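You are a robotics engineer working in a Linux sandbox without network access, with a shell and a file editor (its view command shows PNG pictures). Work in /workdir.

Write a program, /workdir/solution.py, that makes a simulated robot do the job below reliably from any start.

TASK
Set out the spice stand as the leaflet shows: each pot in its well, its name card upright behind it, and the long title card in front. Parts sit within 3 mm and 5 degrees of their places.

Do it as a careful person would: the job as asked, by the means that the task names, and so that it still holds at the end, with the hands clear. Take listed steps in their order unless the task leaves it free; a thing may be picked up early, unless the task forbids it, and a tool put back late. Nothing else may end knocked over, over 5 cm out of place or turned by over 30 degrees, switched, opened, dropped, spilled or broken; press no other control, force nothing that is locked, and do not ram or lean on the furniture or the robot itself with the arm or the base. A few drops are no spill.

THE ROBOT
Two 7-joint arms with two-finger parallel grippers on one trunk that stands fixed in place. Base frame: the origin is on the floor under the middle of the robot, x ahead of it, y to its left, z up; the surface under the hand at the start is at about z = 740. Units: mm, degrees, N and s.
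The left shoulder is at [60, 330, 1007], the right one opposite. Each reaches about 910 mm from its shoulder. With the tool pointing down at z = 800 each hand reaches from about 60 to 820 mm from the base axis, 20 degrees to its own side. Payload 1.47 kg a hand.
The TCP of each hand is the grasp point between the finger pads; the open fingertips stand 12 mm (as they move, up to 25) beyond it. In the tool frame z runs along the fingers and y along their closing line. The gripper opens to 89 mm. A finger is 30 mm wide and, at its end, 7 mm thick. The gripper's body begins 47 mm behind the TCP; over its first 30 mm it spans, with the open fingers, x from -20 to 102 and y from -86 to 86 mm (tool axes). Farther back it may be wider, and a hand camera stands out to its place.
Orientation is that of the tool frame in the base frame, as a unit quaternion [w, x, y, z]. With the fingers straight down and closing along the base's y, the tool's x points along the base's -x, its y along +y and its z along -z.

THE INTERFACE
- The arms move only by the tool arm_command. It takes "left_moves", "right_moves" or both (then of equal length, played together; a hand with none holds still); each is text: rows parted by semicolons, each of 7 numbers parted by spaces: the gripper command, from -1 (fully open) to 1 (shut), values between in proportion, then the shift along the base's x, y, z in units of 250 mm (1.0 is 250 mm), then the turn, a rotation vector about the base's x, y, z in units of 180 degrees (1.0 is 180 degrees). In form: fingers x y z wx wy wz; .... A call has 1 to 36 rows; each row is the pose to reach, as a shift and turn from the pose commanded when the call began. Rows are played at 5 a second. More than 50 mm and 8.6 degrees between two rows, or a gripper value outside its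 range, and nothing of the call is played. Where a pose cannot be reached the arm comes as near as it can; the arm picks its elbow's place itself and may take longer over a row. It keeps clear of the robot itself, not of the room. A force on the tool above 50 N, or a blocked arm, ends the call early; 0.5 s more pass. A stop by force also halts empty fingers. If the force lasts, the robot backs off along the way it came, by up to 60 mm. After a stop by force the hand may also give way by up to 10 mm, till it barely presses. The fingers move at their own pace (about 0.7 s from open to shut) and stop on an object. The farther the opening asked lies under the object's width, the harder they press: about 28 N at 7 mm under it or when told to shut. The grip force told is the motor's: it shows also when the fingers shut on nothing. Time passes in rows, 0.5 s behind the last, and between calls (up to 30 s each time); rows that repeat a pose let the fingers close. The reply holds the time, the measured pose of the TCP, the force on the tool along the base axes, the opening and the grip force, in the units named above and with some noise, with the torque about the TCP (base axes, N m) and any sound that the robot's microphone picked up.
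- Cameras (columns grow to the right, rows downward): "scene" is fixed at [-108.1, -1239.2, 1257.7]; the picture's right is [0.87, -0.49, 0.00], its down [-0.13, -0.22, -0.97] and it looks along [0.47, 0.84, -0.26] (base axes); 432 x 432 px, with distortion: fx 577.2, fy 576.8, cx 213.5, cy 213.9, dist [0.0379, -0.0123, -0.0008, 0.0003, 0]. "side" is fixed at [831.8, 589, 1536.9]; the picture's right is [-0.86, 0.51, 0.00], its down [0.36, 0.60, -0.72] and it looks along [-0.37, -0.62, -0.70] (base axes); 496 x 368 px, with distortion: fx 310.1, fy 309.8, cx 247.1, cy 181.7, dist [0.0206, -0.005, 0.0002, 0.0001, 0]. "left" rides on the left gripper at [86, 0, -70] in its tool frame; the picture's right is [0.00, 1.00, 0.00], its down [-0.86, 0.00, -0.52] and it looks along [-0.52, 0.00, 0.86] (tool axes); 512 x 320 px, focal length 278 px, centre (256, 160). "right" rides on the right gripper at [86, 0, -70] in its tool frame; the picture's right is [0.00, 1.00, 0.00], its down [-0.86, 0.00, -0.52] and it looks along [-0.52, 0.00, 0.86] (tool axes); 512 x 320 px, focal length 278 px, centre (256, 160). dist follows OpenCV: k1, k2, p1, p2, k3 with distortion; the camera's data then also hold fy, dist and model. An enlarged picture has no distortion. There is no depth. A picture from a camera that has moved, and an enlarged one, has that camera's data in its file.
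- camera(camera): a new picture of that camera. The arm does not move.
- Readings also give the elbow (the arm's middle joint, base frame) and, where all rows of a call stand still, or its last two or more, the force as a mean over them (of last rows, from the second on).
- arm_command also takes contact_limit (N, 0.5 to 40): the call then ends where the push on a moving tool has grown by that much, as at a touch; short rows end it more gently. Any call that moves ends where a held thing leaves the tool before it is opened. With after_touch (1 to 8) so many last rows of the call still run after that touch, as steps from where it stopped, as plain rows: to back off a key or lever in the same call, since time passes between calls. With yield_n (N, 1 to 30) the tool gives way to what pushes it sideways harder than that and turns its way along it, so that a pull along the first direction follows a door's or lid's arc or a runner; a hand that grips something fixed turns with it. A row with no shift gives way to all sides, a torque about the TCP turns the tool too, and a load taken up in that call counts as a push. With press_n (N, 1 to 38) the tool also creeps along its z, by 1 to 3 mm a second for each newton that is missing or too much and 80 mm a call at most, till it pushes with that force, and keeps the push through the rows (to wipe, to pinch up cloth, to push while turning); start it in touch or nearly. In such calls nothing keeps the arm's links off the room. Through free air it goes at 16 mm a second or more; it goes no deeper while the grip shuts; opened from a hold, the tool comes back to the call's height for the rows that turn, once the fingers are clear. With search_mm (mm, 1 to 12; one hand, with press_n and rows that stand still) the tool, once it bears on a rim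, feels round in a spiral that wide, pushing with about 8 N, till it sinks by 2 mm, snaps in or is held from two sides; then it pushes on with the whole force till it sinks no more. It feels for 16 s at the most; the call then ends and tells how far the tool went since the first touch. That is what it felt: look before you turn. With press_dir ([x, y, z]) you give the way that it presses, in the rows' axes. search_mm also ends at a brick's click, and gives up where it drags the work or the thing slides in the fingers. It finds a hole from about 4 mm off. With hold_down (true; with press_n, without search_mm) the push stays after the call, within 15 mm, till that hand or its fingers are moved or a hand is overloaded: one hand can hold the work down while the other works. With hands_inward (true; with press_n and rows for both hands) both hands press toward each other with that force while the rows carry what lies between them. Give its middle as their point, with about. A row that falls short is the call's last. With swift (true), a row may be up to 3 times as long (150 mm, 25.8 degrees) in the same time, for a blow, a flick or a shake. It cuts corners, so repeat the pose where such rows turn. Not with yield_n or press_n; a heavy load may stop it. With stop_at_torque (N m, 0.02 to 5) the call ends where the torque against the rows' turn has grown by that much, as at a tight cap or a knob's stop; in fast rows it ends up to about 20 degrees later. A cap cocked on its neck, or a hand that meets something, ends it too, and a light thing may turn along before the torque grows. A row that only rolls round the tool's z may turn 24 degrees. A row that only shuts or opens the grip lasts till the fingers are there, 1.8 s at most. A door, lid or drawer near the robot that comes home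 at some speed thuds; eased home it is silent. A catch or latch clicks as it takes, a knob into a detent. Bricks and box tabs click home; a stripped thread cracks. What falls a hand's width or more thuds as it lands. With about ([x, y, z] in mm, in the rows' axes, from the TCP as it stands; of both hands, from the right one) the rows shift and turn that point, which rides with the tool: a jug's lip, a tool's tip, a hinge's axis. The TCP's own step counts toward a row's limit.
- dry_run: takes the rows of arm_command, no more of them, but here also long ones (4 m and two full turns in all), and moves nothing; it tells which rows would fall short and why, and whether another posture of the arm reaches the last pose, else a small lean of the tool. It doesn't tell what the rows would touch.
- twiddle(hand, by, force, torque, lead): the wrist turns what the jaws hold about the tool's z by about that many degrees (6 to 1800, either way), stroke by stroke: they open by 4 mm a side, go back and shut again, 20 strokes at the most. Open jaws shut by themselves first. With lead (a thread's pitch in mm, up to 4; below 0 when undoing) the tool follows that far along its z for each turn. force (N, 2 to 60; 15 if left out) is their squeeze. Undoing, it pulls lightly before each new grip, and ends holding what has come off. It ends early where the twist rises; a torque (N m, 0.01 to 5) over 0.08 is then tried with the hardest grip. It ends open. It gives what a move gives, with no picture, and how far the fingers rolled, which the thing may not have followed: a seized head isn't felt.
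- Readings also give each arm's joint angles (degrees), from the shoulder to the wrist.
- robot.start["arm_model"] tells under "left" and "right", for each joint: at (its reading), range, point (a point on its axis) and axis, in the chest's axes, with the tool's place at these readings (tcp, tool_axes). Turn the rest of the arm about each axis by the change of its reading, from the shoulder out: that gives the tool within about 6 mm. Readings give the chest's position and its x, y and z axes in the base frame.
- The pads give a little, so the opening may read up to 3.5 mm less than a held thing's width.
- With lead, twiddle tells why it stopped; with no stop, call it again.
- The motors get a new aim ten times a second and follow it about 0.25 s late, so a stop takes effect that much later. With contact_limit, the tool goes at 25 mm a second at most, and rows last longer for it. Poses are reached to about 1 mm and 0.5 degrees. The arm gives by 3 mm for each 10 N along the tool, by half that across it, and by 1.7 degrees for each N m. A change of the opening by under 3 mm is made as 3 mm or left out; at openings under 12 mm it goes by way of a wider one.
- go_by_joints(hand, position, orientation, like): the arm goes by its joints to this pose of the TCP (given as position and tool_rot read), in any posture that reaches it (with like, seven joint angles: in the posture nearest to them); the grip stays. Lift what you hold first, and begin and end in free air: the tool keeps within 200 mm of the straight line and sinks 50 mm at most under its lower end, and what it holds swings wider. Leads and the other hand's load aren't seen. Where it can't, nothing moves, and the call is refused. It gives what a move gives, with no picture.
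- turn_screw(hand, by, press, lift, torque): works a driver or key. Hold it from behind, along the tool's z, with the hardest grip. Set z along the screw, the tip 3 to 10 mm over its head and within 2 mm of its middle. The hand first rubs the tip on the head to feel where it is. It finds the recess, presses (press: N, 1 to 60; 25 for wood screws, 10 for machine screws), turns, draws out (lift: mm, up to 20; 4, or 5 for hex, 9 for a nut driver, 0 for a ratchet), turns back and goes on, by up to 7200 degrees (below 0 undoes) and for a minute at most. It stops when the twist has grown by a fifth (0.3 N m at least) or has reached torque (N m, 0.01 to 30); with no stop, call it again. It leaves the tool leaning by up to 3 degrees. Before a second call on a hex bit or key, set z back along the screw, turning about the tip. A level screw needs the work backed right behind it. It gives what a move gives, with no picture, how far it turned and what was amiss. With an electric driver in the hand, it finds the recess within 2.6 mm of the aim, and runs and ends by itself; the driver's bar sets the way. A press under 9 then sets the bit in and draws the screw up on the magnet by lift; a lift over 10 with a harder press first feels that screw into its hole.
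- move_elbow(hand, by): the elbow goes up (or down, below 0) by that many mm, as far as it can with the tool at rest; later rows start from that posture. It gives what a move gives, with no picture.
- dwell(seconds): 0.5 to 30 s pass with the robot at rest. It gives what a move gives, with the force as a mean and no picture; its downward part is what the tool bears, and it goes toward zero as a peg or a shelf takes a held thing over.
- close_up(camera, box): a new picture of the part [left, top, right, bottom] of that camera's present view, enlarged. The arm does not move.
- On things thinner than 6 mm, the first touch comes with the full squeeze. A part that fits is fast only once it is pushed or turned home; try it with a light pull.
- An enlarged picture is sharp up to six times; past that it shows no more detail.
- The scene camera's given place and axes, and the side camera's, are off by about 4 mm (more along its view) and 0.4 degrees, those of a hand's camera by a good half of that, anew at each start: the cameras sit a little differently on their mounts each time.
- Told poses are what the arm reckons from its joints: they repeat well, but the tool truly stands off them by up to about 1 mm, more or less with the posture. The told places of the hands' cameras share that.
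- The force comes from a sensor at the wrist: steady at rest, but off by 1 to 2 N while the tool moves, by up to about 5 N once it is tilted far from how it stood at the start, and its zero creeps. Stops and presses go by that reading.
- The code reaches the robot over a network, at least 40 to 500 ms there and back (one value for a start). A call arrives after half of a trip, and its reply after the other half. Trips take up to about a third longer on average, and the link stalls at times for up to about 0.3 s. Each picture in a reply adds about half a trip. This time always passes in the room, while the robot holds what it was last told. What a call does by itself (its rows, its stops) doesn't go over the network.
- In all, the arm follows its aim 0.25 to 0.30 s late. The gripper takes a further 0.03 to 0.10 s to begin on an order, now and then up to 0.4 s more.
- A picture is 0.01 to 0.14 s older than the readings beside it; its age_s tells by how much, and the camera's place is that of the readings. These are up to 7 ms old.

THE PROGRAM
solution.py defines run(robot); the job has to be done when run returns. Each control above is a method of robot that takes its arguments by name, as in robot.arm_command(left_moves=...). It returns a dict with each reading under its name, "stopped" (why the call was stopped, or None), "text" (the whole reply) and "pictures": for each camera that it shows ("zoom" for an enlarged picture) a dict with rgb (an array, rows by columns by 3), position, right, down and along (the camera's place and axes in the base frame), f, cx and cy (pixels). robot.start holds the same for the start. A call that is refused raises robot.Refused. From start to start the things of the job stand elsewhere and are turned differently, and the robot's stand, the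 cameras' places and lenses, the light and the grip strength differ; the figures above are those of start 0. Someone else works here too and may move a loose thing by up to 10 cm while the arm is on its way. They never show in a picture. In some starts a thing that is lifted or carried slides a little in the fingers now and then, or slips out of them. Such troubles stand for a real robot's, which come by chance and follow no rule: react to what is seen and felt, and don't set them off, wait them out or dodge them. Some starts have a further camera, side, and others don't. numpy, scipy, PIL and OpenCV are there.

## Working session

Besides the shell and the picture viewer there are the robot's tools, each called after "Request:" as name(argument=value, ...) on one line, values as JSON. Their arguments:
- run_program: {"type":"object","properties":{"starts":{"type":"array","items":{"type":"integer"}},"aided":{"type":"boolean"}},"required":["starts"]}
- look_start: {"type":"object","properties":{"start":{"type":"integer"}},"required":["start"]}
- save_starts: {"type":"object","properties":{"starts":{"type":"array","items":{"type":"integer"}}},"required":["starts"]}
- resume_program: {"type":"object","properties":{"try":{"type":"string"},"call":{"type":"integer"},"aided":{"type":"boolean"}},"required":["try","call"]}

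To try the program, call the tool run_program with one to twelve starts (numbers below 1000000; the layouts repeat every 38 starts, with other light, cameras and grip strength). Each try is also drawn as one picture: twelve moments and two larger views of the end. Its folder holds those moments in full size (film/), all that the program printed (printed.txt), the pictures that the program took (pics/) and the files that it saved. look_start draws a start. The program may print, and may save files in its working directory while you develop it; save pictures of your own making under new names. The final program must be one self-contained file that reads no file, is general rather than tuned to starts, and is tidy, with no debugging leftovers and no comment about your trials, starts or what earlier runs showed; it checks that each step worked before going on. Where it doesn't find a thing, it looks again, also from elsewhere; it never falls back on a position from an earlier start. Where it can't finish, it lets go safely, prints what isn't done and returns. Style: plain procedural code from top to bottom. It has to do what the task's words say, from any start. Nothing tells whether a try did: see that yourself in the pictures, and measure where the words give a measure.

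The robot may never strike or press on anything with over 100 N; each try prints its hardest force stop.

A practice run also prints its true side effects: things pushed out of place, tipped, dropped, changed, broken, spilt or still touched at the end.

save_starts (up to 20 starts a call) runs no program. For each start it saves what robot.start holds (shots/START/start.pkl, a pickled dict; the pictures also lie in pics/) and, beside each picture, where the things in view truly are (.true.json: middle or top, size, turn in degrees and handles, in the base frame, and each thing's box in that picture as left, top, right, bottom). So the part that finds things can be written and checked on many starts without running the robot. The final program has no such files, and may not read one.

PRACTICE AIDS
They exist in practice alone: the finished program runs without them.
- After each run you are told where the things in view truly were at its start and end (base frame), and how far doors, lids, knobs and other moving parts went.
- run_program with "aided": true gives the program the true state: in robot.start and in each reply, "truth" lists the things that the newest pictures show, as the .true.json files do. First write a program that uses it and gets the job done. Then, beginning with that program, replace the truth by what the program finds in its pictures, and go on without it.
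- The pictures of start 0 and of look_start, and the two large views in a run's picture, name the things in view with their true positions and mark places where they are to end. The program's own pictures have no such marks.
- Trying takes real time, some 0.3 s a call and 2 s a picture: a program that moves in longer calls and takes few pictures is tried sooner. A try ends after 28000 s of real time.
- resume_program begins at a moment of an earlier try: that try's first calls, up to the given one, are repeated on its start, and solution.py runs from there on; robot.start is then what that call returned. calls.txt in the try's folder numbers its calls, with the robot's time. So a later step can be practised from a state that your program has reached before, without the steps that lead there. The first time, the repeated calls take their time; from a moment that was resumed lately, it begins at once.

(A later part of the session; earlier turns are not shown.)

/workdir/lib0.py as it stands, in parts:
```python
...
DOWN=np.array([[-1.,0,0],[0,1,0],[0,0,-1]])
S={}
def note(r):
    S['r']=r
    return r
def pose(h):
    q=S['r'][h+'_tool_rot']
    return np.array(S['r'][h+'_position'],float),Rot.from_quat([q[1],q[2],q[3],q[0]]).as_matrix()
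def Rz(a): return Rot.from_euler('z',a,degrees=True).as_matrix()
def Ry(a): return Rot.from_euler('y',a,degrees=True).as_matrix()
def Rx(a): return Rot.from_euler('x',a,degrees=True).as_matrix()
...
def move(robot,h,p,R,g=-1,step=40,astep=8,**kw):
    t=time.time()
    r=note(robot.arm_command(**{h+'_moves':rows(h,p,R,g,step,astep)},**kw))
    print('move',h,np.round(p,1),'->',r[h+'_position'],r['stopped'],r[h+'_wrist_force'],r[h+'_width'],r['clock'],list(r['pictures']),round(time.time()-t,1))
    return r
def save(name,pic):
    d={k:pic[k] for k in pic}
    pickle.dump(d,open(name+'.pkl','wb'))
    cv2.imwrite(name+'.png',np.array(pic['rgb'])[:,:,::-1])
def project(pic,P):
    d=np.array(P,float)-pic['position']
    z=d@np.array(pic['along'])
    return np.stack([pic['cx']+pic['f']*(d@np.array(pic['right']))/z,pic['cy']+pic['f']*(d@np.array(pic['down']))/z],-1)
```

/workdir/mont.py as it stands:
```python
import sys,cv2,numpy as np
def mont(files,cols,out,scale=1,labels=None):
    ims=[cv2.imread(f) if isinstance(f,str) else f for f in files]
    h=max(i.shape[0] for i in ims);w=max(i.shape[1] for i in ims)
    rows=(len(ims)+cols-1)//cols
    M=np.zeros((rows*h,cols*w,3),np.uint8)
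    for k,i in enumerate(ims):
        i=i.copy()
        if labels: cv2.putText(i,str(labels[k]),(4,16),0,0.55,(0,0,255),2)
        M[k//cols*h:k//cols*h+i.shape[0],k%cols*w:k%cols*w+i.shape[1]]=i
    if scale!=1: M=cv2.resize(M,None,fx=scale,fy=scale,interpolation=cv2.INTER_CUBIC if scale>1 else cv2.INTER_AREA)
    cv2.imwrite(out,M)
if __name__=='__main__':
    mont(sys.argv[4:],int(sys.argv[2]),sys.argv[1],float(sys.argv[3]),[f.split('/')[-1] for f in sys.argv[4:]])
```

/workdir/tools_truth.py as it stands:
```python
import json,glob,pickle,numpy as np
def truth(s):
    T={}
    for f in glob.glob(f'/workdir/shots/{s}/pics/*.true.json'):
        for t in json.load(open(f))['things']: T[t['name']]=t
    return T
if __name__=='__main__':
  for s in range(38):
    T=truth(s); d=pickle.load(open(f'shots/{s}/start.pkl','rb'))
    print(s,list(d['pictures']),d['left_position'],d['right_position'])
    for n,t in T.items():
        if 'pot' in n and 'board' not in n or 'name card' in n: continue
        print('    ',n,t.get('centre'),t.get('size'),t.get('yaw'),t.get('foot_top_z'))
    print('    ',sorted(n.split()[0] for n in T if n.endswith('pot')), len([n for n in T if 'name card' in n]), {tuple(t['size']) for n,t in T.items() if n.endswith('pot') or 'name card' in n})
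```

View /workdir/v/a.png

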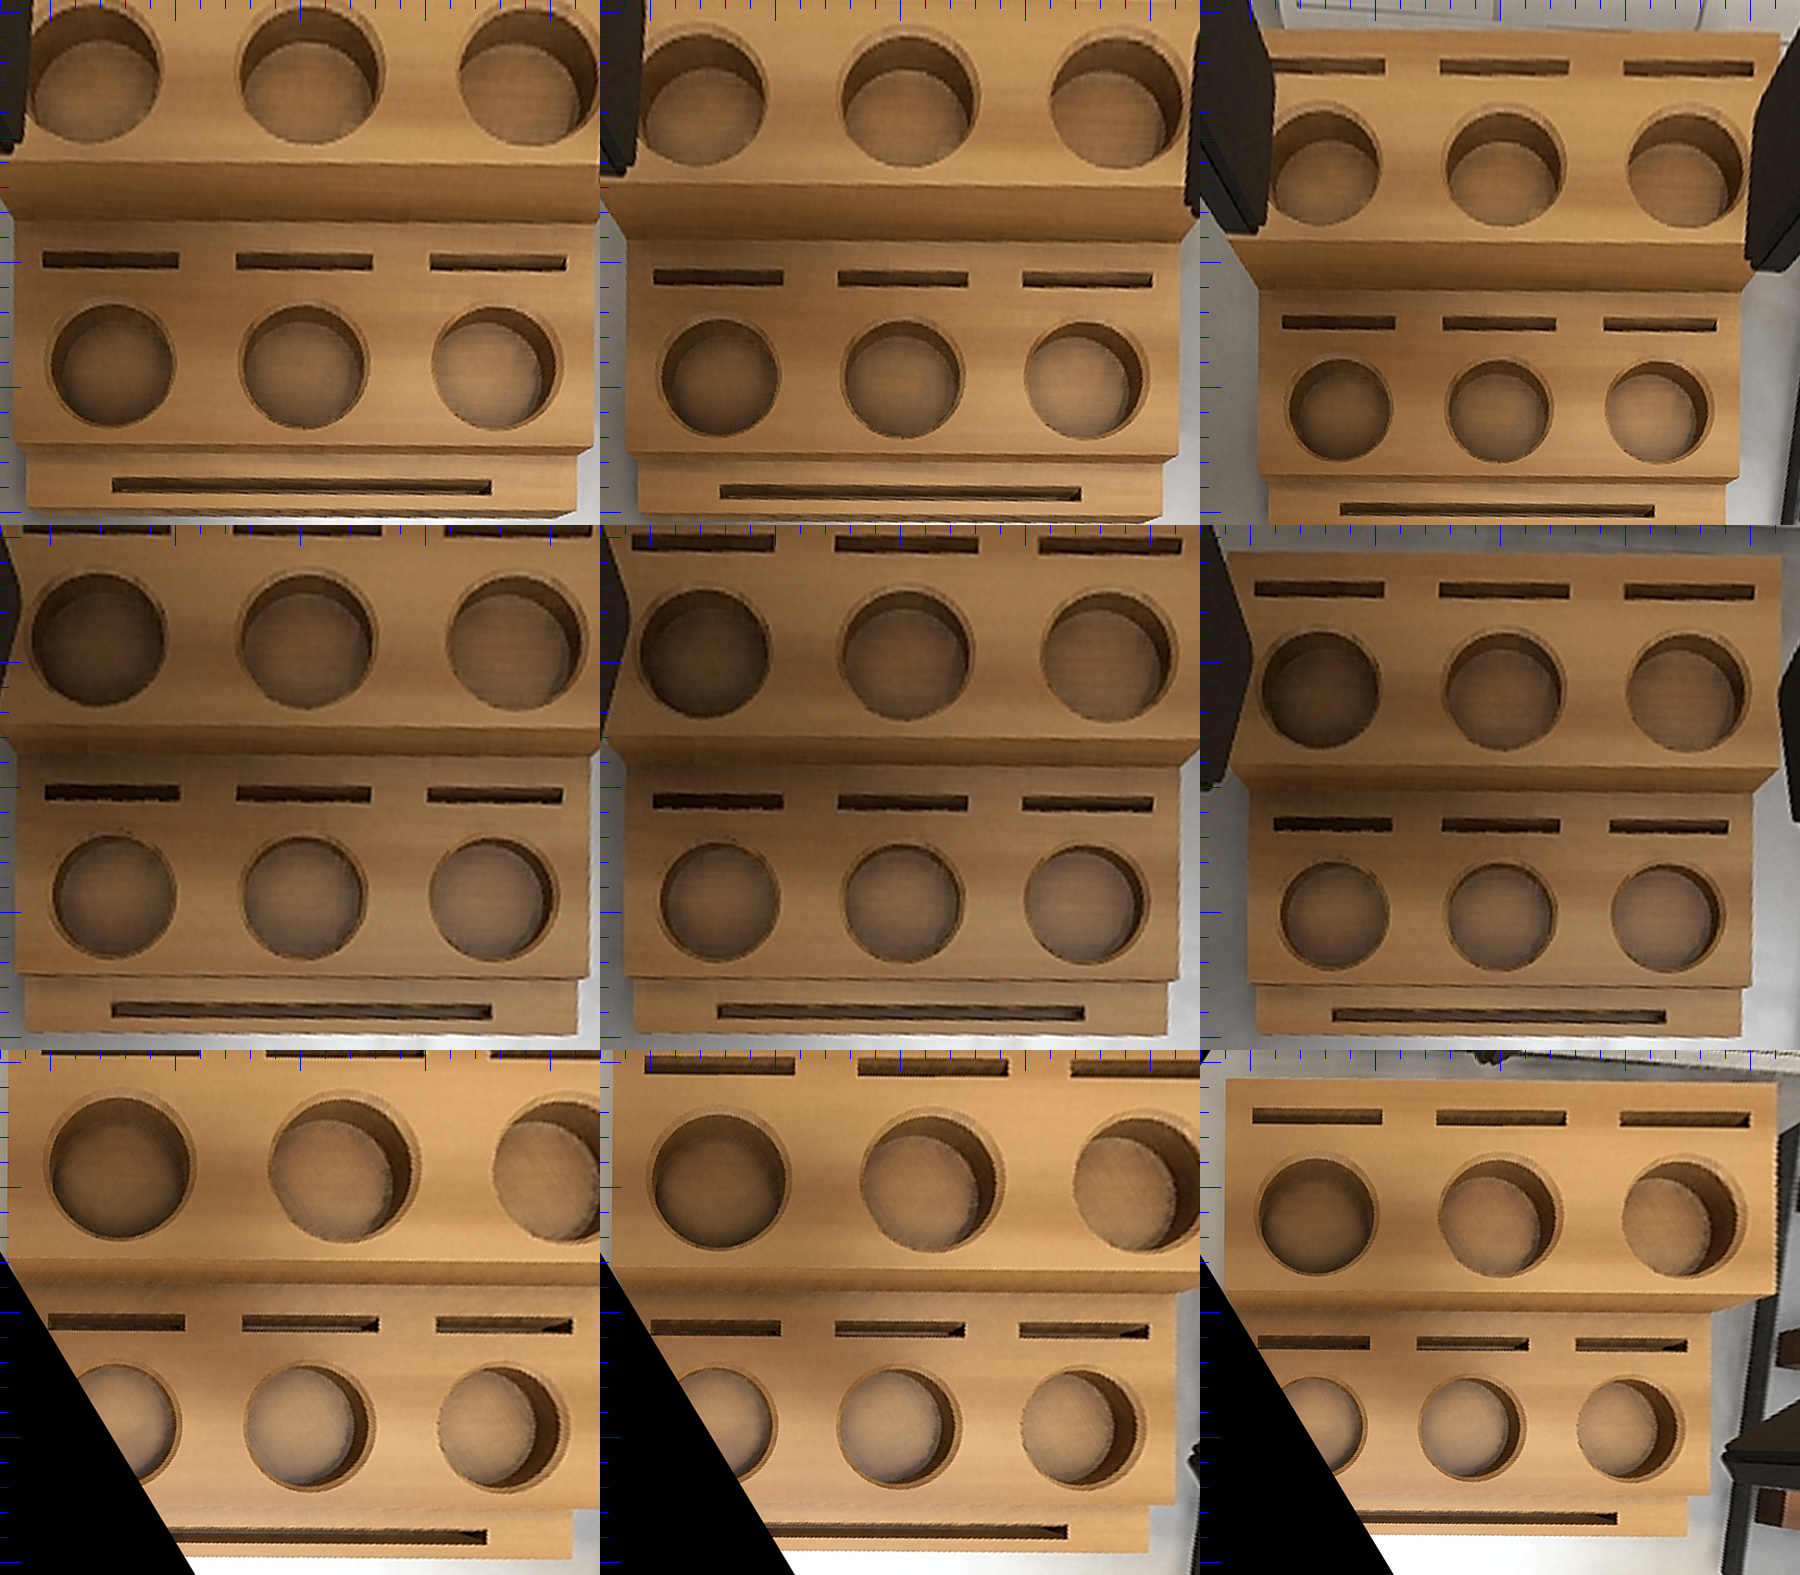

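```bash
cd /workdir; cat > kin.py <<'E'
from lib0 import *
from tools_truth import truth
SH={'left':np.array([60,330,1007.]),'right':np.array([60,-330,1007.])}
def slack(h,p,z):
    d=np.array(p)-247*z-SH[h]; al=d@z; pe=np.linalg.norm(d-al*z)-76
    return 648.8-np.hypot(al,pe)
def best_card(h,p,yaw,out=0):
    Q=Rz(yaw); b=(-1e9,0)
    for a in range(-50,51,5):
      for o in {out,-out}:
        z=Q@Rx(o)@Ry(a)@[0,0,-1.]
        s=slack(h,p,z)
        if s>8 : 
            if b[0]<8 or abs(a)<abs(b[1]): b=(s,a)
        elif s>b[0]: b=(s,a)
    return b
def best_pot(h,p):
    d=np.array(p)-SH[h]; d[2]=0; d/=np.linalg.norm(d)
    for a in range(0,60,2):
        z=d*np.sin(np.radians(a))+[0,0,-np.cos(np.radians(a))]
        if slack(h,p,z)>8: return a
    return 99
if __name__=='__main__':
  N=['salt','pepper','sumac','paprika','turmeric','oregano']
  for s in range(38):
    T=truth(s); c=np.array(T['spice stand']['centre']); c[2]=0; yaw=T['spice stand']['yaw']; Q=Rz(yaw)
    W=[c+Q@[x,y,z] for y,z in [(40,824),(-46,798)] for x in (-74,0,74)]
    SL=[c+Q@[x,y,z] for y,z in [(80,865),(-6,840)] for x in (-74,0,74)]+[c+Q@[0,-88,810]]
    f=lambda b:('%d'%abs(b[1]) if b[0]>8 else 'X%d'%b[0])
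    print(s,'potpick',max(best_pot('left',np.array(T[n+' pot']['centre'])+[0,0,22]) for n in N),'potplace',max(best_pot('left',w) for w in W),
      '| cardpick',' '.join(f(best_card('right',np.array(T[n+' name card']['centre'])+[0,0,40],T[n+' name card']['yaw'])) for n in ['turmeric','pepper','paprika','oregano']),
      '| placeR',' '.join(f(best_card('right',p,yaw)) for p in SL),'| placeL',' '.join(f(best_card('left',p,yaw)) for p in SL[:3]))
E
python3 kin.py
```

```text
0 potpick 0 potplace 4 | cardpick 0 0 0 0 | placeR 30 15 0 0 0 0 0 | placeL 0 10 25
1 potpick 4 potplace 6 | cardpick 20 10 0 0 | placeR X-36 X-8 45 30 15 0 0 | placeL 25 35 X5
2 potpick 0 potplace 0 | cardpick 0 0 0 0 | placeR X1 35 15 20 0 0 0 | placeL 0 0 0
3 potpick 6 potplace 20 | cardpick 0 0 0 0 | placeR 45 30 15 0 0 0 0 | placeL 20 40 X-5
4 potpick 0 potplace 18 | cardpick 0 0 0 0 | placeR 45 30 15 0 0 0 0 | placeL 30 50 X-14
5 potpick 0 potplace 12 | cardpick 15 0 5 0 | placeR X-20 X2 40 20 5 0 0 | placeL 40 X6 X-8
6 potpick 2 potplace 4 | cardpick 30 15 0 0 | placeR X-17 X1 45 15 0 0 0 | placeL 0 10 25
7 potpick 0 potplace 24 | cardpick 0 0 0 0 | placeR X-19 X-8 X-6 5 0 0 0 | placeL 35 X3 X-24
8 potpick 0 potplace 0 | cardpick 30 X7 X5 0 | placeR X4 35 15 15 0 0 0 | placeL 0 5 20
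9 potpick 0 potplace 16 | cardpick 0 0 0 0 | placeR 5 0 0 0 0 0 0 | placeL 10 25 45
10 potpick 0 potplace 18 | cardpick 10 0 0 0 | placeR 45 25 10 5 0 0 0 | placeL X0 X-10 X-27
11 potpick 0 potplace 12 | cardpick 0 0 0 0 | placeR 0 0 0 0 0 0 0 | placeL 5 25 40
12 potpick 0 potplace 16 | cardpick 0 0 0 0 | placeR 45 25 10 0 0 0 0 | placeL 10 30 50
13 potpick 0 potplace 0 | cardpick 0 0 0 0 | placeR 30 10 0 0 0 0 0 | placeL 0 0 20
14 potpick 6 potplace 20 | cardpick 0 0 0 0 | placeR 25 5 0 0 0 0 0 | placeL 40 X1 X-20
15 potpick 2 potplace 12 | cardpick 0 0 0 0 | placeR 25 10 0 0 0 0 0 | placeL 25 40 X0
16 potpick 0 potplace 0 | cardpick 0 0 0 0 | placeR 35 20 0 5 0 0 0 | placeL 0 0 0
17 potpick 0 potplace 22 | cardpick 10 X7 15 0 | placeR 0 10 25 0 0 15 0 | placeL 0 0 10
18 potpick 0 potplace 0 | cardpick 0 0 0 0 | placeR 25 5 0 0 0 0 0 | placeL 0 10 25
19 potpick 0 potplace 0 | cardpick 0 0 0 0 | placeR 45 25 10 15 0 0 0 | placeL 0 0 0
20 potpick 0 potplace 8 | cardpick 0 0 0 0 | placeR 0 0 10 0 20 35 X-14 | placeL 0 0 0
21 potpick 0 potplace 4 | cardpick 10 0 0 0 | placeR X-29 X-6 50 25 5 0 0 | placeL 0 15 35
22 potpick 0 potplace 0 | cardpick 0 0 0 0 | placeR X-6 40 20 20 0 0 0 | placeL 0 0 5
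23 potpick 0 potplace 18 | cardpick 0 0 0 0 | placeR 50 30 15 0 0 0 0 | placeL 30 45 X-11
24 potpick 0 potplace 2 | cardpick 0 0 0 0 | placeR 25 5 0 0 0 0 0 | placeL 0 5 25
25 potpick 2 potplace 18 | cardpick 0 0 0 0 | placeR X4 35 20 5 0 0 0 | placeL 45 X0 X-19
26 potpick 0 potplace 0 | cardpick 0 0 0 0 | placeR 50 30 10 10 0 0 0 | placeL 0 0 15
27 potpick 0 potplace 2 | cardpick 0 0 0 0 | placeR 30 10 0 0 0 0 0 | placeL 0 15 35
28 potpick 0 potplace 6 | cardpick 0 0 0 0 | placeR X-24 X-4 50 20 5 0 0 | placeL 0 20 35
29 potpick 0 potplace 6 | cardpick 0 0 0 0 | placeR 45 25 10 0 0 0 0 | placeL 0 10 30
30 potpick 0 potplace 14 | cardpick 0 0 0 0 | placeR 40 20 5 5 0 0 0 | placeL X0 X-6 X-20
31 potpick 4 potplace 28 | cardpick 0 0 0 0 | placeR 50 30 15 0 0 0 0 | placeL X-4 X-21 X-45
32 potpick 0 potplace 0 | cardpick 30 15 0 0 | placeR X-17 45 25 30 10 0 0 | placeL 0 0 10
33 potpick 0 potplace 4 | cardpick 30 X6 X5 0 | placeR X-21 X5 35 25 5 0 0 | placeL 10 25 40
34 potpick 0 potplace 0 | cardpick 0 0 0 0 | placeR 25 10 0 0 0 0 0 | placeL 0 0 0
35 potpick 0 potplace 0 | cardpick 0 0 0 0 | placeR 50 30 10 5 0 0 0 | placeL 0 0 10
36 potpick 6 potplace 30 | cardpick 0 0 0 0 | placeR X3 40 25 0 0 0 0 | placeL X-12 X-29 X-53
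37 potpick 0 potplace 14 | cardpick 0 0 0 0 | placeR 35 15 0 0 0 0 0 | placeL 50 X1 X-14
```

```bash
cd /workdir; cat > prog.py <<'E'
def zoom(robot,h,name,P,w):
    u=project(S['pic'],P); hh=w*5/8
    x=np.clip(u[0]-w/2,0,512-w); y=np.clip(u[1]-hh/2,0,320-hh)
    pic=robot.close_up(camera=h,box=[int(x),int(y),int(x)+w,int(y)+int(hh)])['pictures']['zoom']
    pic['tool']=pose(h); pic['hand']=h
    save(name,pic)
def shot(robot,h,name):
    note(robot.dwell(seconds=1))
    S['pic']=robot.camera(camera=h)['pictures'][h]; S['pic']['tool']=pose(h); S['pic']['hand']=h; save(name,S['pic'])
def tr(robot,names):
    r=robot.camera(camera='side')
    for t in r['truth']:
        if t['name'] in names: print('   ',t['name'],t['centre'],t['yaw'],t['tilt'])
def run(robot):
    note(robot.start)
    T={t['name']:t for t in robot.start['truth']}
    c=np.array(T['spice stand']['centre']); c[2]=0; Q=Rz(T['spice stand']['yaw'])
    L=lambda x,y,z: c+Q@[x,y,z]
    def views(h,k,p,R):
        move(robot,h,p,R); shot(robot,h,k)
        for i,P in enumerate([L(-60,-50,770),L(60,-50,770),L(-60,50,796),L(60,50,796)]): zoom(robot,h,k+str(i),P,160)
    views('left','a',[540,5,900],DOWN)
    views('left','b',[627,-40,900],Rz(90)@DOWN)
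    move(robot,'left',[600,20,930],Rz(180)@DOWN)
    views('left','c',[625,60,900],Rz(265)@DOWN)
    move(robot,'left',[500,150,1000],Rz(130)@DOWN)
    move(robot,'left',[450,300,1000],DOWN)
    move(robot,'right',[500,-200,1000],DOWN)
    views('right','d',[540,5,900],DOWN)
    views('right','e',[627,-40,900],Rz(90)@DOWN)
    move(robot,'right',[600,0,930],Rz(180)@DOWN)
    views('right','f',[625,60,900],Rz(265)@DOWN)
    move(robot,'right',[600,0,930],Rz(180)@DOWN,g=1)
    w=L(0,-46,0)
    move(robot,'right',[w[0],w[1],830],Rz(90)@DOWN,g=1)
    move(robot,'right',[w[0],w[1],770],Rz(90)@DOWN,g=1,step=4,contact_limit=3)
    p=pose('right')[0]
    move(robot,'right',p+[0,0,3],Rz(90)@DOWN,g=1,step=4)
    move(robot,'right',p+[-40,0,3],Rz(90)@DOWN,g=1,step=3,contact_limit=15)
    print(robot.dwell(seconds=1)['right_wrist_force'])
    tr(robot,['spice stand'])
    p=pose('right')[0]
    move(robot,'right',p+[5,0,0],Rz(90)@DOWN,g=1)
    move(robot,'right',p+[5,0,100],Rz(90)@DOWN,g=1)
    cc=np.array(T['sumac name card']['centre'])
    move(robot,'right',[cc[0]-40,cc[1],880],Rz(90)@DOWN,g=1)
    move(robot,'right',[cc[0]-40,cc[1],765],Rz(90)@DOWN,g=1,step=5,contact_limit=3)
    p=pose('right')[0]
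    move(robot,'right',p+[0,0,80],Rz(90)@DOWN,g=1)
    move(robot,'right',[cc[0]-45,cc[1]-98,860],Rz(90)@DOWN,g=1)
    move(robot,'right',[cc[0]-45,cc[1]-98,p[2]+3],Rz(90)@DOWN,g=1,step=5,contact_limit=3)
    move(robot,'right',[cc[0]-90,cc[1]-98,p[2]+3],Rz(90)@DOWN,g=1,step=3,contact_limit=12)
    print(robot.dwell(seconds=1)['right_wrist_force'])
    p=pose('right')[0]
    move(robot,'right',p+[5,0,0],Rz(90)@DOWN,g=1)
    move(robot,'right',p+[5,0,100],Rz(90)@DOWN,g=1)
    tr(robot,['sumac name card','long title card'])
E
cat lib0.py prog.py > solution.py
```

```text
(no output)
```

Request:
run_program(starts=[0], aided=true)

```text
start 0: the program ran to its end; ended at 83 s after 66 calls; force stops 0; side effects: none; picture: runs/006_start0/film.png
truly, at the start (base frame, mm): spice stand middle [627.0, 5.0, 768.0], turned -86.0 degrees; paprika pot middle [646.0, 225.0, 771.0], turned -83.0 degrees; paprika name card middle [704.0, -343.0, 785.0], turned -94.0 degrees; turmeric pot middle [556.0, 296.0, 771.0], turned -83.0 degrees; turmeric name card middle [713.0, -199.0, 785.0], turned -94.0 degrees; oregano pot middle [725.0, 235.0, 771.0], turned -83.0 degrees; oregano name card middle [633.0, -194.0, 785.0], turned -94.0 degrees; salt pot middle [619.0, 306.0, 771.0], turned -83.0 degrees; salt name card middle [624.0, -338.0, 785.0], turned -94.0 degrees; pepper pot middle [566.0, 215.0, 771.0], turned -83.0 degrees; pepper name card middle [708.0, -271.0, 785.0], turned -94.0 degrees; sumac pot middle [715.0, 316.0, 771.0], turned -83.0 degrees; sumac name card middle [629.0, -266.0, 785.0], turned -94.0 degrees; long title card middle [549.0, -261.0, 771.0], turned -94.0 degrees; grey pot board middle [641.0, 265.0, 746.0], turned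 -83.0 degrees; blue lead middle [556.0, -660.0, 743.0]
truly, at the end (base frame, mm): spice stand middle [599.0, 4.0, 768.0], turned -86.0 degrees; paprika pot middle [646.0, 225.0, 771.0], turned -83.0 degrees; paprika name card middle [704.0, -343.0, 785.0], turned -94.0 degrees; turmeric pot middle [556.0, 296.0, 771.0], turned -83.0 degrees; turmeric name card middle [713.0, -199.0, 785.0], turned -94.0 degrees; oregano pot middle [725.0, 235.0, 771.0], turned -83.0 degrees; oregano name card middle [633.0, -194.0, 785.0], turned -94.0 degrees; salt pot middle [619.0, 306.0, 771.0], turned -83.0 degrees; salt name card middle [624.0, -338.0, 785.0], turned -94.0 degrees; pepper pot middle [566.0, 215.0, 771.0], turned -83.0 degrees; pepper name card middle [709.0, -271.0, 785.0], turned -94.0 degrees; sumac pot middle [715.0, 316.0, 771.0], turned -83.0 degrees; sumac name card middle [629.0, -266.0, 785.0], turned -94.0 degrees; long title card middle [549.0, -261.0, 771.0], turned -94.0 degrees; grey card board middle [629.0, -266.0, 752.0], turned -94.0 degrees; red lead middle [556.0, -510.0, 743.0]
[500.4, 149.2, 999.5] None [0.0, -0.2, -0.1] 88.7 20.9 [] 0.9
move left [ 450  300 1000] -> [450.0, 300.6, 999.9] None [0.2, -0.3, -0.1] 88.7 24.9 [] 1.1
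move right [ 500 -200 1000] -> [500.5, -200.2, 1000.6] None [0.8, -0.5, 0.1] 88.7 27.6 [] 0.8
move right [540   5 900] -> [538.7, 3.4, 901.4] None [0.2, 0.2, 0.0] 88.7 30.3 [] 0.9
move right [627 -40 900] -> [627.6, -39.5, 898.5] None [0.4, 0.4, 0.2] 88.7 36.0 [] 0.9
move right [600   0 930] -> [599.2, 0.1, 929.9] None [0.2, 0.0, -0.3] 88.7 41.1 [] 0.8
move right [625  60 900] -> [625.5, 60.0, 900.2] None [0.1, 0.3, 0.1] 88.7 44.1 [] 0.8
move right [600   0 930] -> [599.9, 0.6, 929.2] None [0.3, 0.6, 0.1] 0.0 48.9 [] 0.9
move right [581.1   1.8 830. ] -> [581.0, 0.7, 830.2] None [0.3, 0.2, 0.2] 0.0 51.8 [] 1.0
move right [581.1   1.8 770. ] -> [581.2, 1.7, 781.3] stopped in row 15 (right hand): the force on the tool changed by as much as was asked; the commanded pose now lies on the row's line, as far along as the tool got [-0.2, 0.0, 1.1] 0.0 55.5 [] 1.2
move right [581.2   1.7 784.3] -> [581.3, 1.7, 784.7] None [0.4, 0.1, -0.1] 0.0 56.2 [] 0.4
move right [541.2   1.7 784.3] -> [543.1, 1.0, 786.5] None [7.4, 0.1, 2.2] 0.0 59.6 [] 1.2
[7.4, 0.2, 1.6]
    spice stand [599.0, 4.0, 768.0] -86.0 0
move right [548.1   1.  786.5] -> [546.2, 1.7, 783.5] None [0.5, -0.3, 0.1] 0.0 62.0 [] 0.3
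move right [548.1   1.  886.5] -> [547.9, 1.1, 886.6] None [0.4, 0.0, 0.1] 0.0 63.1 [] 0.5
move right [ 589. -266.  880.] -> [589.6, -266.0, 880.0] None [0.5, 0.0, 0.2] 0.0 65.1 [] 0.6
move right [ 589. -266.  765.] -> [589.4, -265.6, 784.7] stopped in row 22 (right hand): the force on the tool changed by as much as was asked; the commanded pose now lies on the row's line, as far along as the tool got [0.1, 0.0, 0.8] 0.0 70.0 [] 1.5
move right [ 589.4 -265.6  864.7] -> [588.3, -265.8, 864.9] None [0.3, -0.3, -0.2] 0.0 71.0 [] 0.6
move right [ 584. -364.  860.] -> [584.3, -364.2, 859.3] None [0.4, 0.0, 0.2] 0.0 72.2 [] 0.4
move right [ 584.  -364.   787.7] -> [584.2, -363.9, 788.1] None [0.2, -0.1, -0.1] 0.0 75.7 [] 1.0
move right [ 539.  -364.   787.7] -> [538.7, -363.9, 788.3] None [1.8, -0.5, 2.4] 0.0 79.5 [] 1.5
[1.5, -0.6, 2.7]
move right [ 543.7 -363.9  788.3] -> [543.1, -364.1, 788.2] None [-1.7, 0.2, 3.5] 0.0 81.8 [] 0.6
move right [ 543.7 -363.9  888.3] -> [544.6, -363.6, 888.4] None [0.5, -0.1, -0.1] 0.0 83.0 [] 0.4
    sumac name card [629.0, -266.0, 785.0] -94.0 0
    long title card [549.0, -261.0, 771.0] -94.0 0
```

```bash
cd /workdir/runs/006_start0; head -12 printed.txt | cut -c1-120; python3 ../../mont.py ../../v/a.png 4 0.9 b.png b0.png b2.png b3.png c.png c0.png c1.png c3.png e.png e0.png f1.png f3.png
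```

```text
move left [540   5 900] -> [540.1, 5.2, 899.9] None [0.1, -0.4, -0.4] 88.7 2.1 [] 0.5
move left [627 -40 900] -> [627.0, -40.0, 900.0] None [-0.4, 0.0, 0.4] 88.7 7.2 [] 0.9
move left [600  20 930] -> [600.8, 19.1, 930.0] None [0.1, -0.2, 0.1] 88.7 12.2 [] 0.7
move left [625  60 900] -> [624.3, 61.0, 900.2] None [0.1, -0.1, 0.1] 88.7 14.9 [] 0.7
move left [ 500  150 1000] -> [500.4, 149.2, 999.5] None [0.0, -0.2, -0.1] 88.7 20.9 [] 0.9
move left [ 450  300 1000] -> [450.0, 300.6, 999.9] None [0.2, -0.3, -0.1] 88.7 24.9 [] 1.1
move right [ 500 -200 1000] -> [500.5, -200.2, 1000.6] None [0.8, -0.5, 0.1] 88.7 27.6 [] 0.8
move right [540   5 900] -> [538.7, 3.4, 901.4] None [0.2, 0.2, 0.0] 88.7 30.3 [] 0.9
move right [627 -40 900] -> [627.6, -39.5, 898.5] None [0.4, 0.4, 0.2] 88.7 36.0 [] 0.9
move right [600   0 930] -> [599.2, 0.1, 929.9] None [0.2, 0.0, -0.3] 88.7 41.1 [] 0.8
move right [625  60 900] -> [625.5, 60.0, 900.2] None [0.1, 0.3, 0.1] 88.7 44.1 [] 0.8
move right [600   0 930] -> [599.9, 0.6, 929.2] None [0.3, 0.6, 0.1] 0.0 48.9 [] 0.9
```

View /workdir/v/a.png

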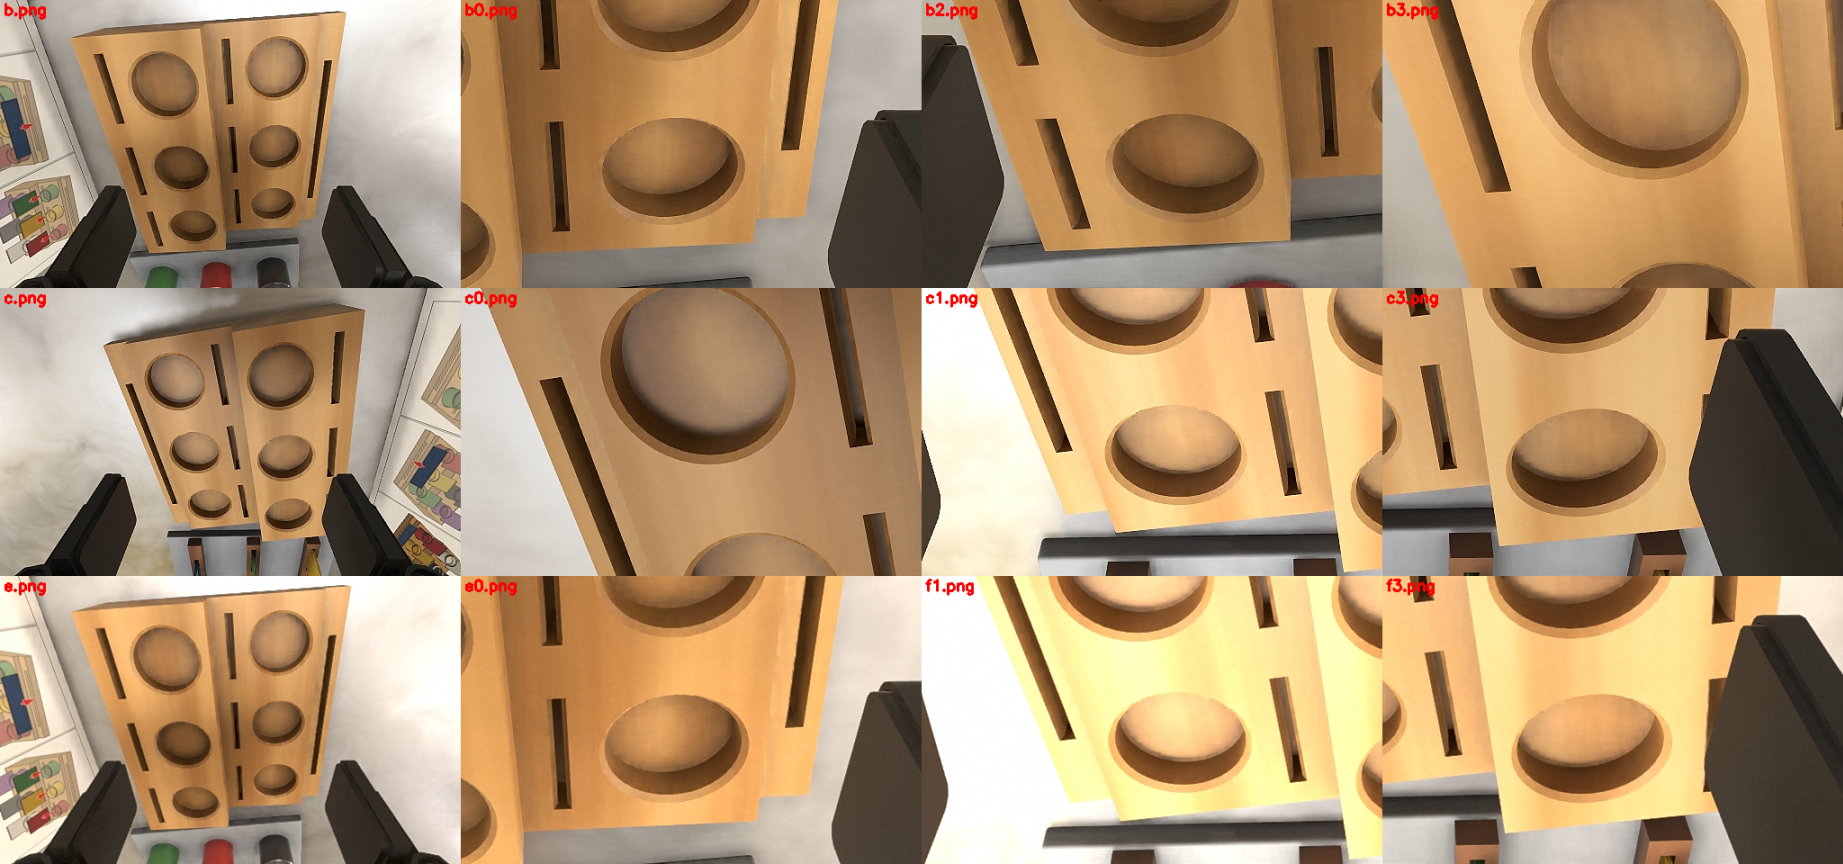

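```bash
cd /workdir; cat > efit.py <<'E'
from lib0 import *
from scipy.ndimage import map_coordinates
def load(f): return pickle.load(open(f+'.pkl','rb'))
def prep(pic,blur=0.8):
    v=dict(pic); im=np.asarray(pic['rgb'],np.float32)
    v['img']=cv2.GaussianBlur(np.log(im+25),(0,0),blur)
    A=np.array([pic['right'],pic['down'],pic['along']]).T
    U,_,Vt=np.linalg.svd(A); v['A']=U@Vt; v['p']=np.array(pic['position'],float)
    return v
def cam(v,m):
    return v['p']+v['A']@m[:3], v['A']@Rot.from_rotvec(np.radians(m[3:])).as_matrix()
def proj(v,m,P):
    p,A=cam(v,m); q=(P-p)@A
    return q[...,:2]/q[...,2:]*v['f']+[v['cx'],v['cy']]
def seg(a,b,step=3.,trim=1.,n=None):
    a=np.array(a,float);b=np.array(b,float);L=np.linalg.norm(b-a);t=(b-a)/L
    s=np.linspace(trim,L-trim,n) if n>1 else np.array([L/2])
    return np.hstack([a+s[:,None]*t,np.tile(t,(len(s),1))])
def circ(c,r,n):
    a=np.arange(n)*2*np.pi/n
    return np.c_[c[0]+r*np.cos(a),c[1]+r*np.sin(a),0*a+c[2],-np.sin(a),np.cos(a),0*a]
def hidden(P,eye,boxes):
    h=np.zeros(len(P),bool)
    for R,c,half in boxes:
        o=(P-c)@R; d=(eye-c)@R-o; d[np.abs(d)<1e-9]=1e-9
        a=(-half-o)/d; b=(half-o)/d
        h|=np.maximum(np.minimum(a,b).max(1),0)<np.minimum(np.maximum(a,b).min(1),1)
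    return h
def fingers(tool,w):
    p,R=tool; out=[]
    for s in(-1,1):
        out.append((R,p+R@[0,s*(w/2+8),-10],np.array([19,12,39.])))
        out.append((R,p+R@[0,s*(w/2+16),-45],np.array([21,26,32.])))
    return out
def search(v,u,n,rad):
    s=np.arange(-rad-1,rad+1.01,0.5); t=np.c_[-n[:,1],n[:,0]]
    pr=0
    for k in(-1.5,0,1.5):
        q=(u[:,None]+s[None,:,None]*n[:,None]+k*t[:,None]-0.5).astype(np.float32)
        pr=pr+cv2.remap(v['img'],q[...,0],q[...,1],cv2.INTER_LINEAR,borderMode=cv2.BORDER_REPLICATE)/3
    g=np.linalg.norm(pr[:,2:]-pr[:,:-2],axis=2); s=s[1:-1]
    pk=(g[:,1:-1]>=g[:,:-2])&(g[:,1:-1]>g[:,2:])
    sc=np.where(pk,np.minimum(g[:,1:-1],0.15)*np.exp(-0.5*(s[1:-1]/(0.7*rad))**2),0)
    i=sc.argmax(1)+1; r=np.arange(len(u))
    a,b,c=g[r,i-1],g[r,i],g[r,i+1]
    off=s[i]+0.5*0.5*(a-c)/np.minimum(a-2*b+c,-1e-9)
    st=np.where(sc.max(1)>0,b,0)
    return np.where(st>0,off,0),st
def draw(v,u,col=(0,255,0),im=None,sc=2):
    if im is None: im=cv2.resize(np.ascontiguousarray(v['rgb'][:,:,::-1]),None,fx=sc,fy=sc,interpolation=cv2.INTER_CUBIC)
    for x,y in u: cv2.circle(im,(int((x*sc-0.5)*16),int((y*sc-0.5)*16)),16,col,-1,cv2.LINE_AA,4)
    return im
E
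cat > dims.py <<'E'
from efit import *; from mont import mont
import glob
D=dict(hw=111,y0=-96,y1=-76,y2=10,y3=96,z0=760,z1=770,z2=796,px=74,wy1=-46,wy2=40,ro=25,ri=23,dz=2,sy0=-87,sy1=-6,sy2=80,sw=3,sl=26,tl=76)
K=list(D)
def model(d):
    E=[];lab=[]
    def add(e,l): E.append(e); lab.extend([l]*len(e))
    hw=d['hw']
    for i,(ya,yb,z) in enumerate([(d['y0'],d['y1'],d['z0']),(d['y1'],d['y2'],d['z1']),(d['y2'],d['y3'],d['z2'])]):
        add(seg([-hw,ya,z],[hw,ya,z],n=50),'front%d'%i)
        for s in(-1,1): add(seg([s*hw,ya,z],[s*hw,yb,z],n=24 if i else 6),'side%d'%i)
    add(seg([-hw,d['y3'],d['z2']],[hw,d['y3'],d['z2']],n=50),'back')
    def slot(x,y,z,l,n):
        for s in(-1,1):
            add(seg([x-l,y+s*d['sw'],z],[x+l,y+s*d['sw'],z],n=n),'slotlong')
            add(seg([x+s*l,y-d['sw'],z],[x+s*l,y+d['sw'],z],n=4,trim=1.2),'slotend')
    slot(0,d['sy0'],d['z0'],d['tl'],36)
    for x in(-d['px'],0,d['px']):
        for wy,sy,z in[(d['wy1'],d['sy1'],d['z1']),(d['wy2'],d['sy2'],d['z2'])]:
            slot(x,sy,z,d['sl'],14); add(circ([x,wy,z],d['ro'],40),'ro'); add(circ([x,wy,z-d['dz']],d['ri'],40),'ri')
    return np.vstack(E),np.array(lab)
V=[prep(load(f[:-4])) for f in sorted(glob.glob('runs/006_start0/[a-f][0-3].pkl'))]
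x=np.r_[627,5,-86,np.zeros(12),[D[k] for k in K],np.zeros(18)]
x0=x.copy(); sig=np.r_[5,5,2,[3,3,3,.3,.3,.3]*2,[5]*len(K),[0.5]*18]
sig[3+12+K.index('z2')]=0.01; sig[3+12+K.index('y3')]=0.01
def world(x):
    E,lab=model(dict(zip(K,x[15:15+len(K)]))); Q=Rz(x[2])
    return E[:,:3]@Q.T+[x[0],x[1],0],E[:,3:]@Q.T,lab
def mm(x,i):
    m=(x[3:9] if V[i]['hand']=='left' else x[9:15]).copy(); m[:3]+=x[15+len(K)+3*(i//4):][:3]; return m
for it,rad in enumerate([14,12,10,8,6,5,4,3,3,2.5,2.5,2.5]):
    P,T,lab=world(x); d=dict(zip(K,x[15:]));Q=Rz(x[2])
    bx=[(Q,np.array([x[0],x[1],0])+Q@[0,(ya+yb)/2,(z+740)/2],np.array([d['hw'],(yb-ya)/2,(z-740)/2])-0.3) for ya,yb,z in[(d['y1'],d['y2'],d['z1']-2.5),(d['y2'],d['y3'],d['z2']-2.5)]]
    obs=[]
    for i,v in enumerate(V):
        m=mm(x,i);u=proj(v,m,P);t=proj(v,m,P+T*0.1)-u;t/=np.linalg.norm(t,axis=1)[:,None];n=np.c_[t[:,1],-t[:,0]]
        ok=(u>5).all(1)&(u<[507,315]).all(1)&~hidden(P,cam(v,m)[0],bx+fingers(v['tool'],88.7))
        if rad>5: ok&=(lab!='ro')
        ix=np.where(ok)[0]; off,st=search(v,u[ix],n[ix],rad); g=st>0.02
        obs.append((ix[g],n[ix][g],(u[ix]+off[:,None]*n[ix])[g],np.minimum(st[g]/0.1,1)))
    def res(x):
        P=world(x)[0]
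        return np.concatenate([((proj(v,mm(x,i),P[o[0]])-o[2])*o[1]).sum(1) for i,(v,o) in enumerate(zip(V,obs))])
    w0=np.concatenate([o[3] for o in obs])
    r=res(x);J=np.stack([(res(x+1e-3*e)-r)/1e-3 for e in np.eye(len(x))],1)
    dx=np.zeros(len(x))
    for k in range(8):
        w=w0/(1+((r+J@dx)/(rad/5))**2)
        dx=-np.linalg.solve(J.T@(J*w[:,None])+np.diag(1/sig**2),J.T@(w*r)+(x-x0)/sig**2)
    x=x+dx; print(rad,len(r),np.median(np.abs(res(x))).round(3))
np.set_printoptions(suppress=True,precision=2,linewidth=160)
print(x[:3],x[3:9],x[9:15],x[15+len(K):].reshape(-1,3));print({k:round(float(a),2) for k,a in zip(K,x[15:])})
r=res(x);L=np.concatenate([lab[o[0]] for o in obs])
for l in np.unique(L): print(l,(L==l).sum(),np.median(np.abs(r[L==l])).round(2),np.median(w0[L==l]).round(2))
P=world(x)[0]
mont([draw(V[i],proj(V[i],mm(x,i),P[obs[i][0]])) for i in(0,6,8,23)],2,'v/a.png',0.9)
E
python3 dims.py
```

```text
14 4027 0.735
12 4026 0.303
10 3999 0.205
8 4000 0.179
6 4000 0.161
5 5290 0.149
4 5282 0.132
3 5261 0.127
3 5262 0.125
2.5 5252 0.125
2.5 5254 0.123
2.5 5252 0.124
[626.93   4.7  -86.29] [ 0.66  0.78 -0.85 -0.05  0.   -0.06] [ 0.12  1.37  0.61  0.02 -0.08  0.1 ] [[ 0.25  0.22 -0.06]
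 [-0.29  0.16  0.22]
 [ 0.06 -0.36 -0.19]
 [-0.24 -0.07 -0.28]
 [ 0.27 -0.31  0.13]
 [-0.03  0.42  0.17]]
{'hw': 111.64, 'y0': -96.98, 'y1': -74.95, 'y2': 10.55, 'y3': 96.0, 'z0': 758.98, 'z1': 769.92, 'z2': 796.0, 'px': 74.43, 'wy1': -43.75, 'wy2': 41.77, 'ro': 25.59, 'ri': 23.56, 'dz': 2.05, 'sy0': -88.04, 'sy1': -4.52, 'sy2': 81.01, 'sw': 3.24, 'sl': 26.27, 'tl': 76.85}
back 169 0.16 1.0
front0 119 0.16 1.0
front1 263 0.13 0.71
front2 324 0.12 1.0
ri 1304 0.12 1.0
ro 1286 0.1 1.0
side0 27 0.26 1.0
side1 177 0.13 1.0
side2 87 0.24 1.0
slotend 280 0.13 1.0
slotlong 1216 0.14 1.0
```

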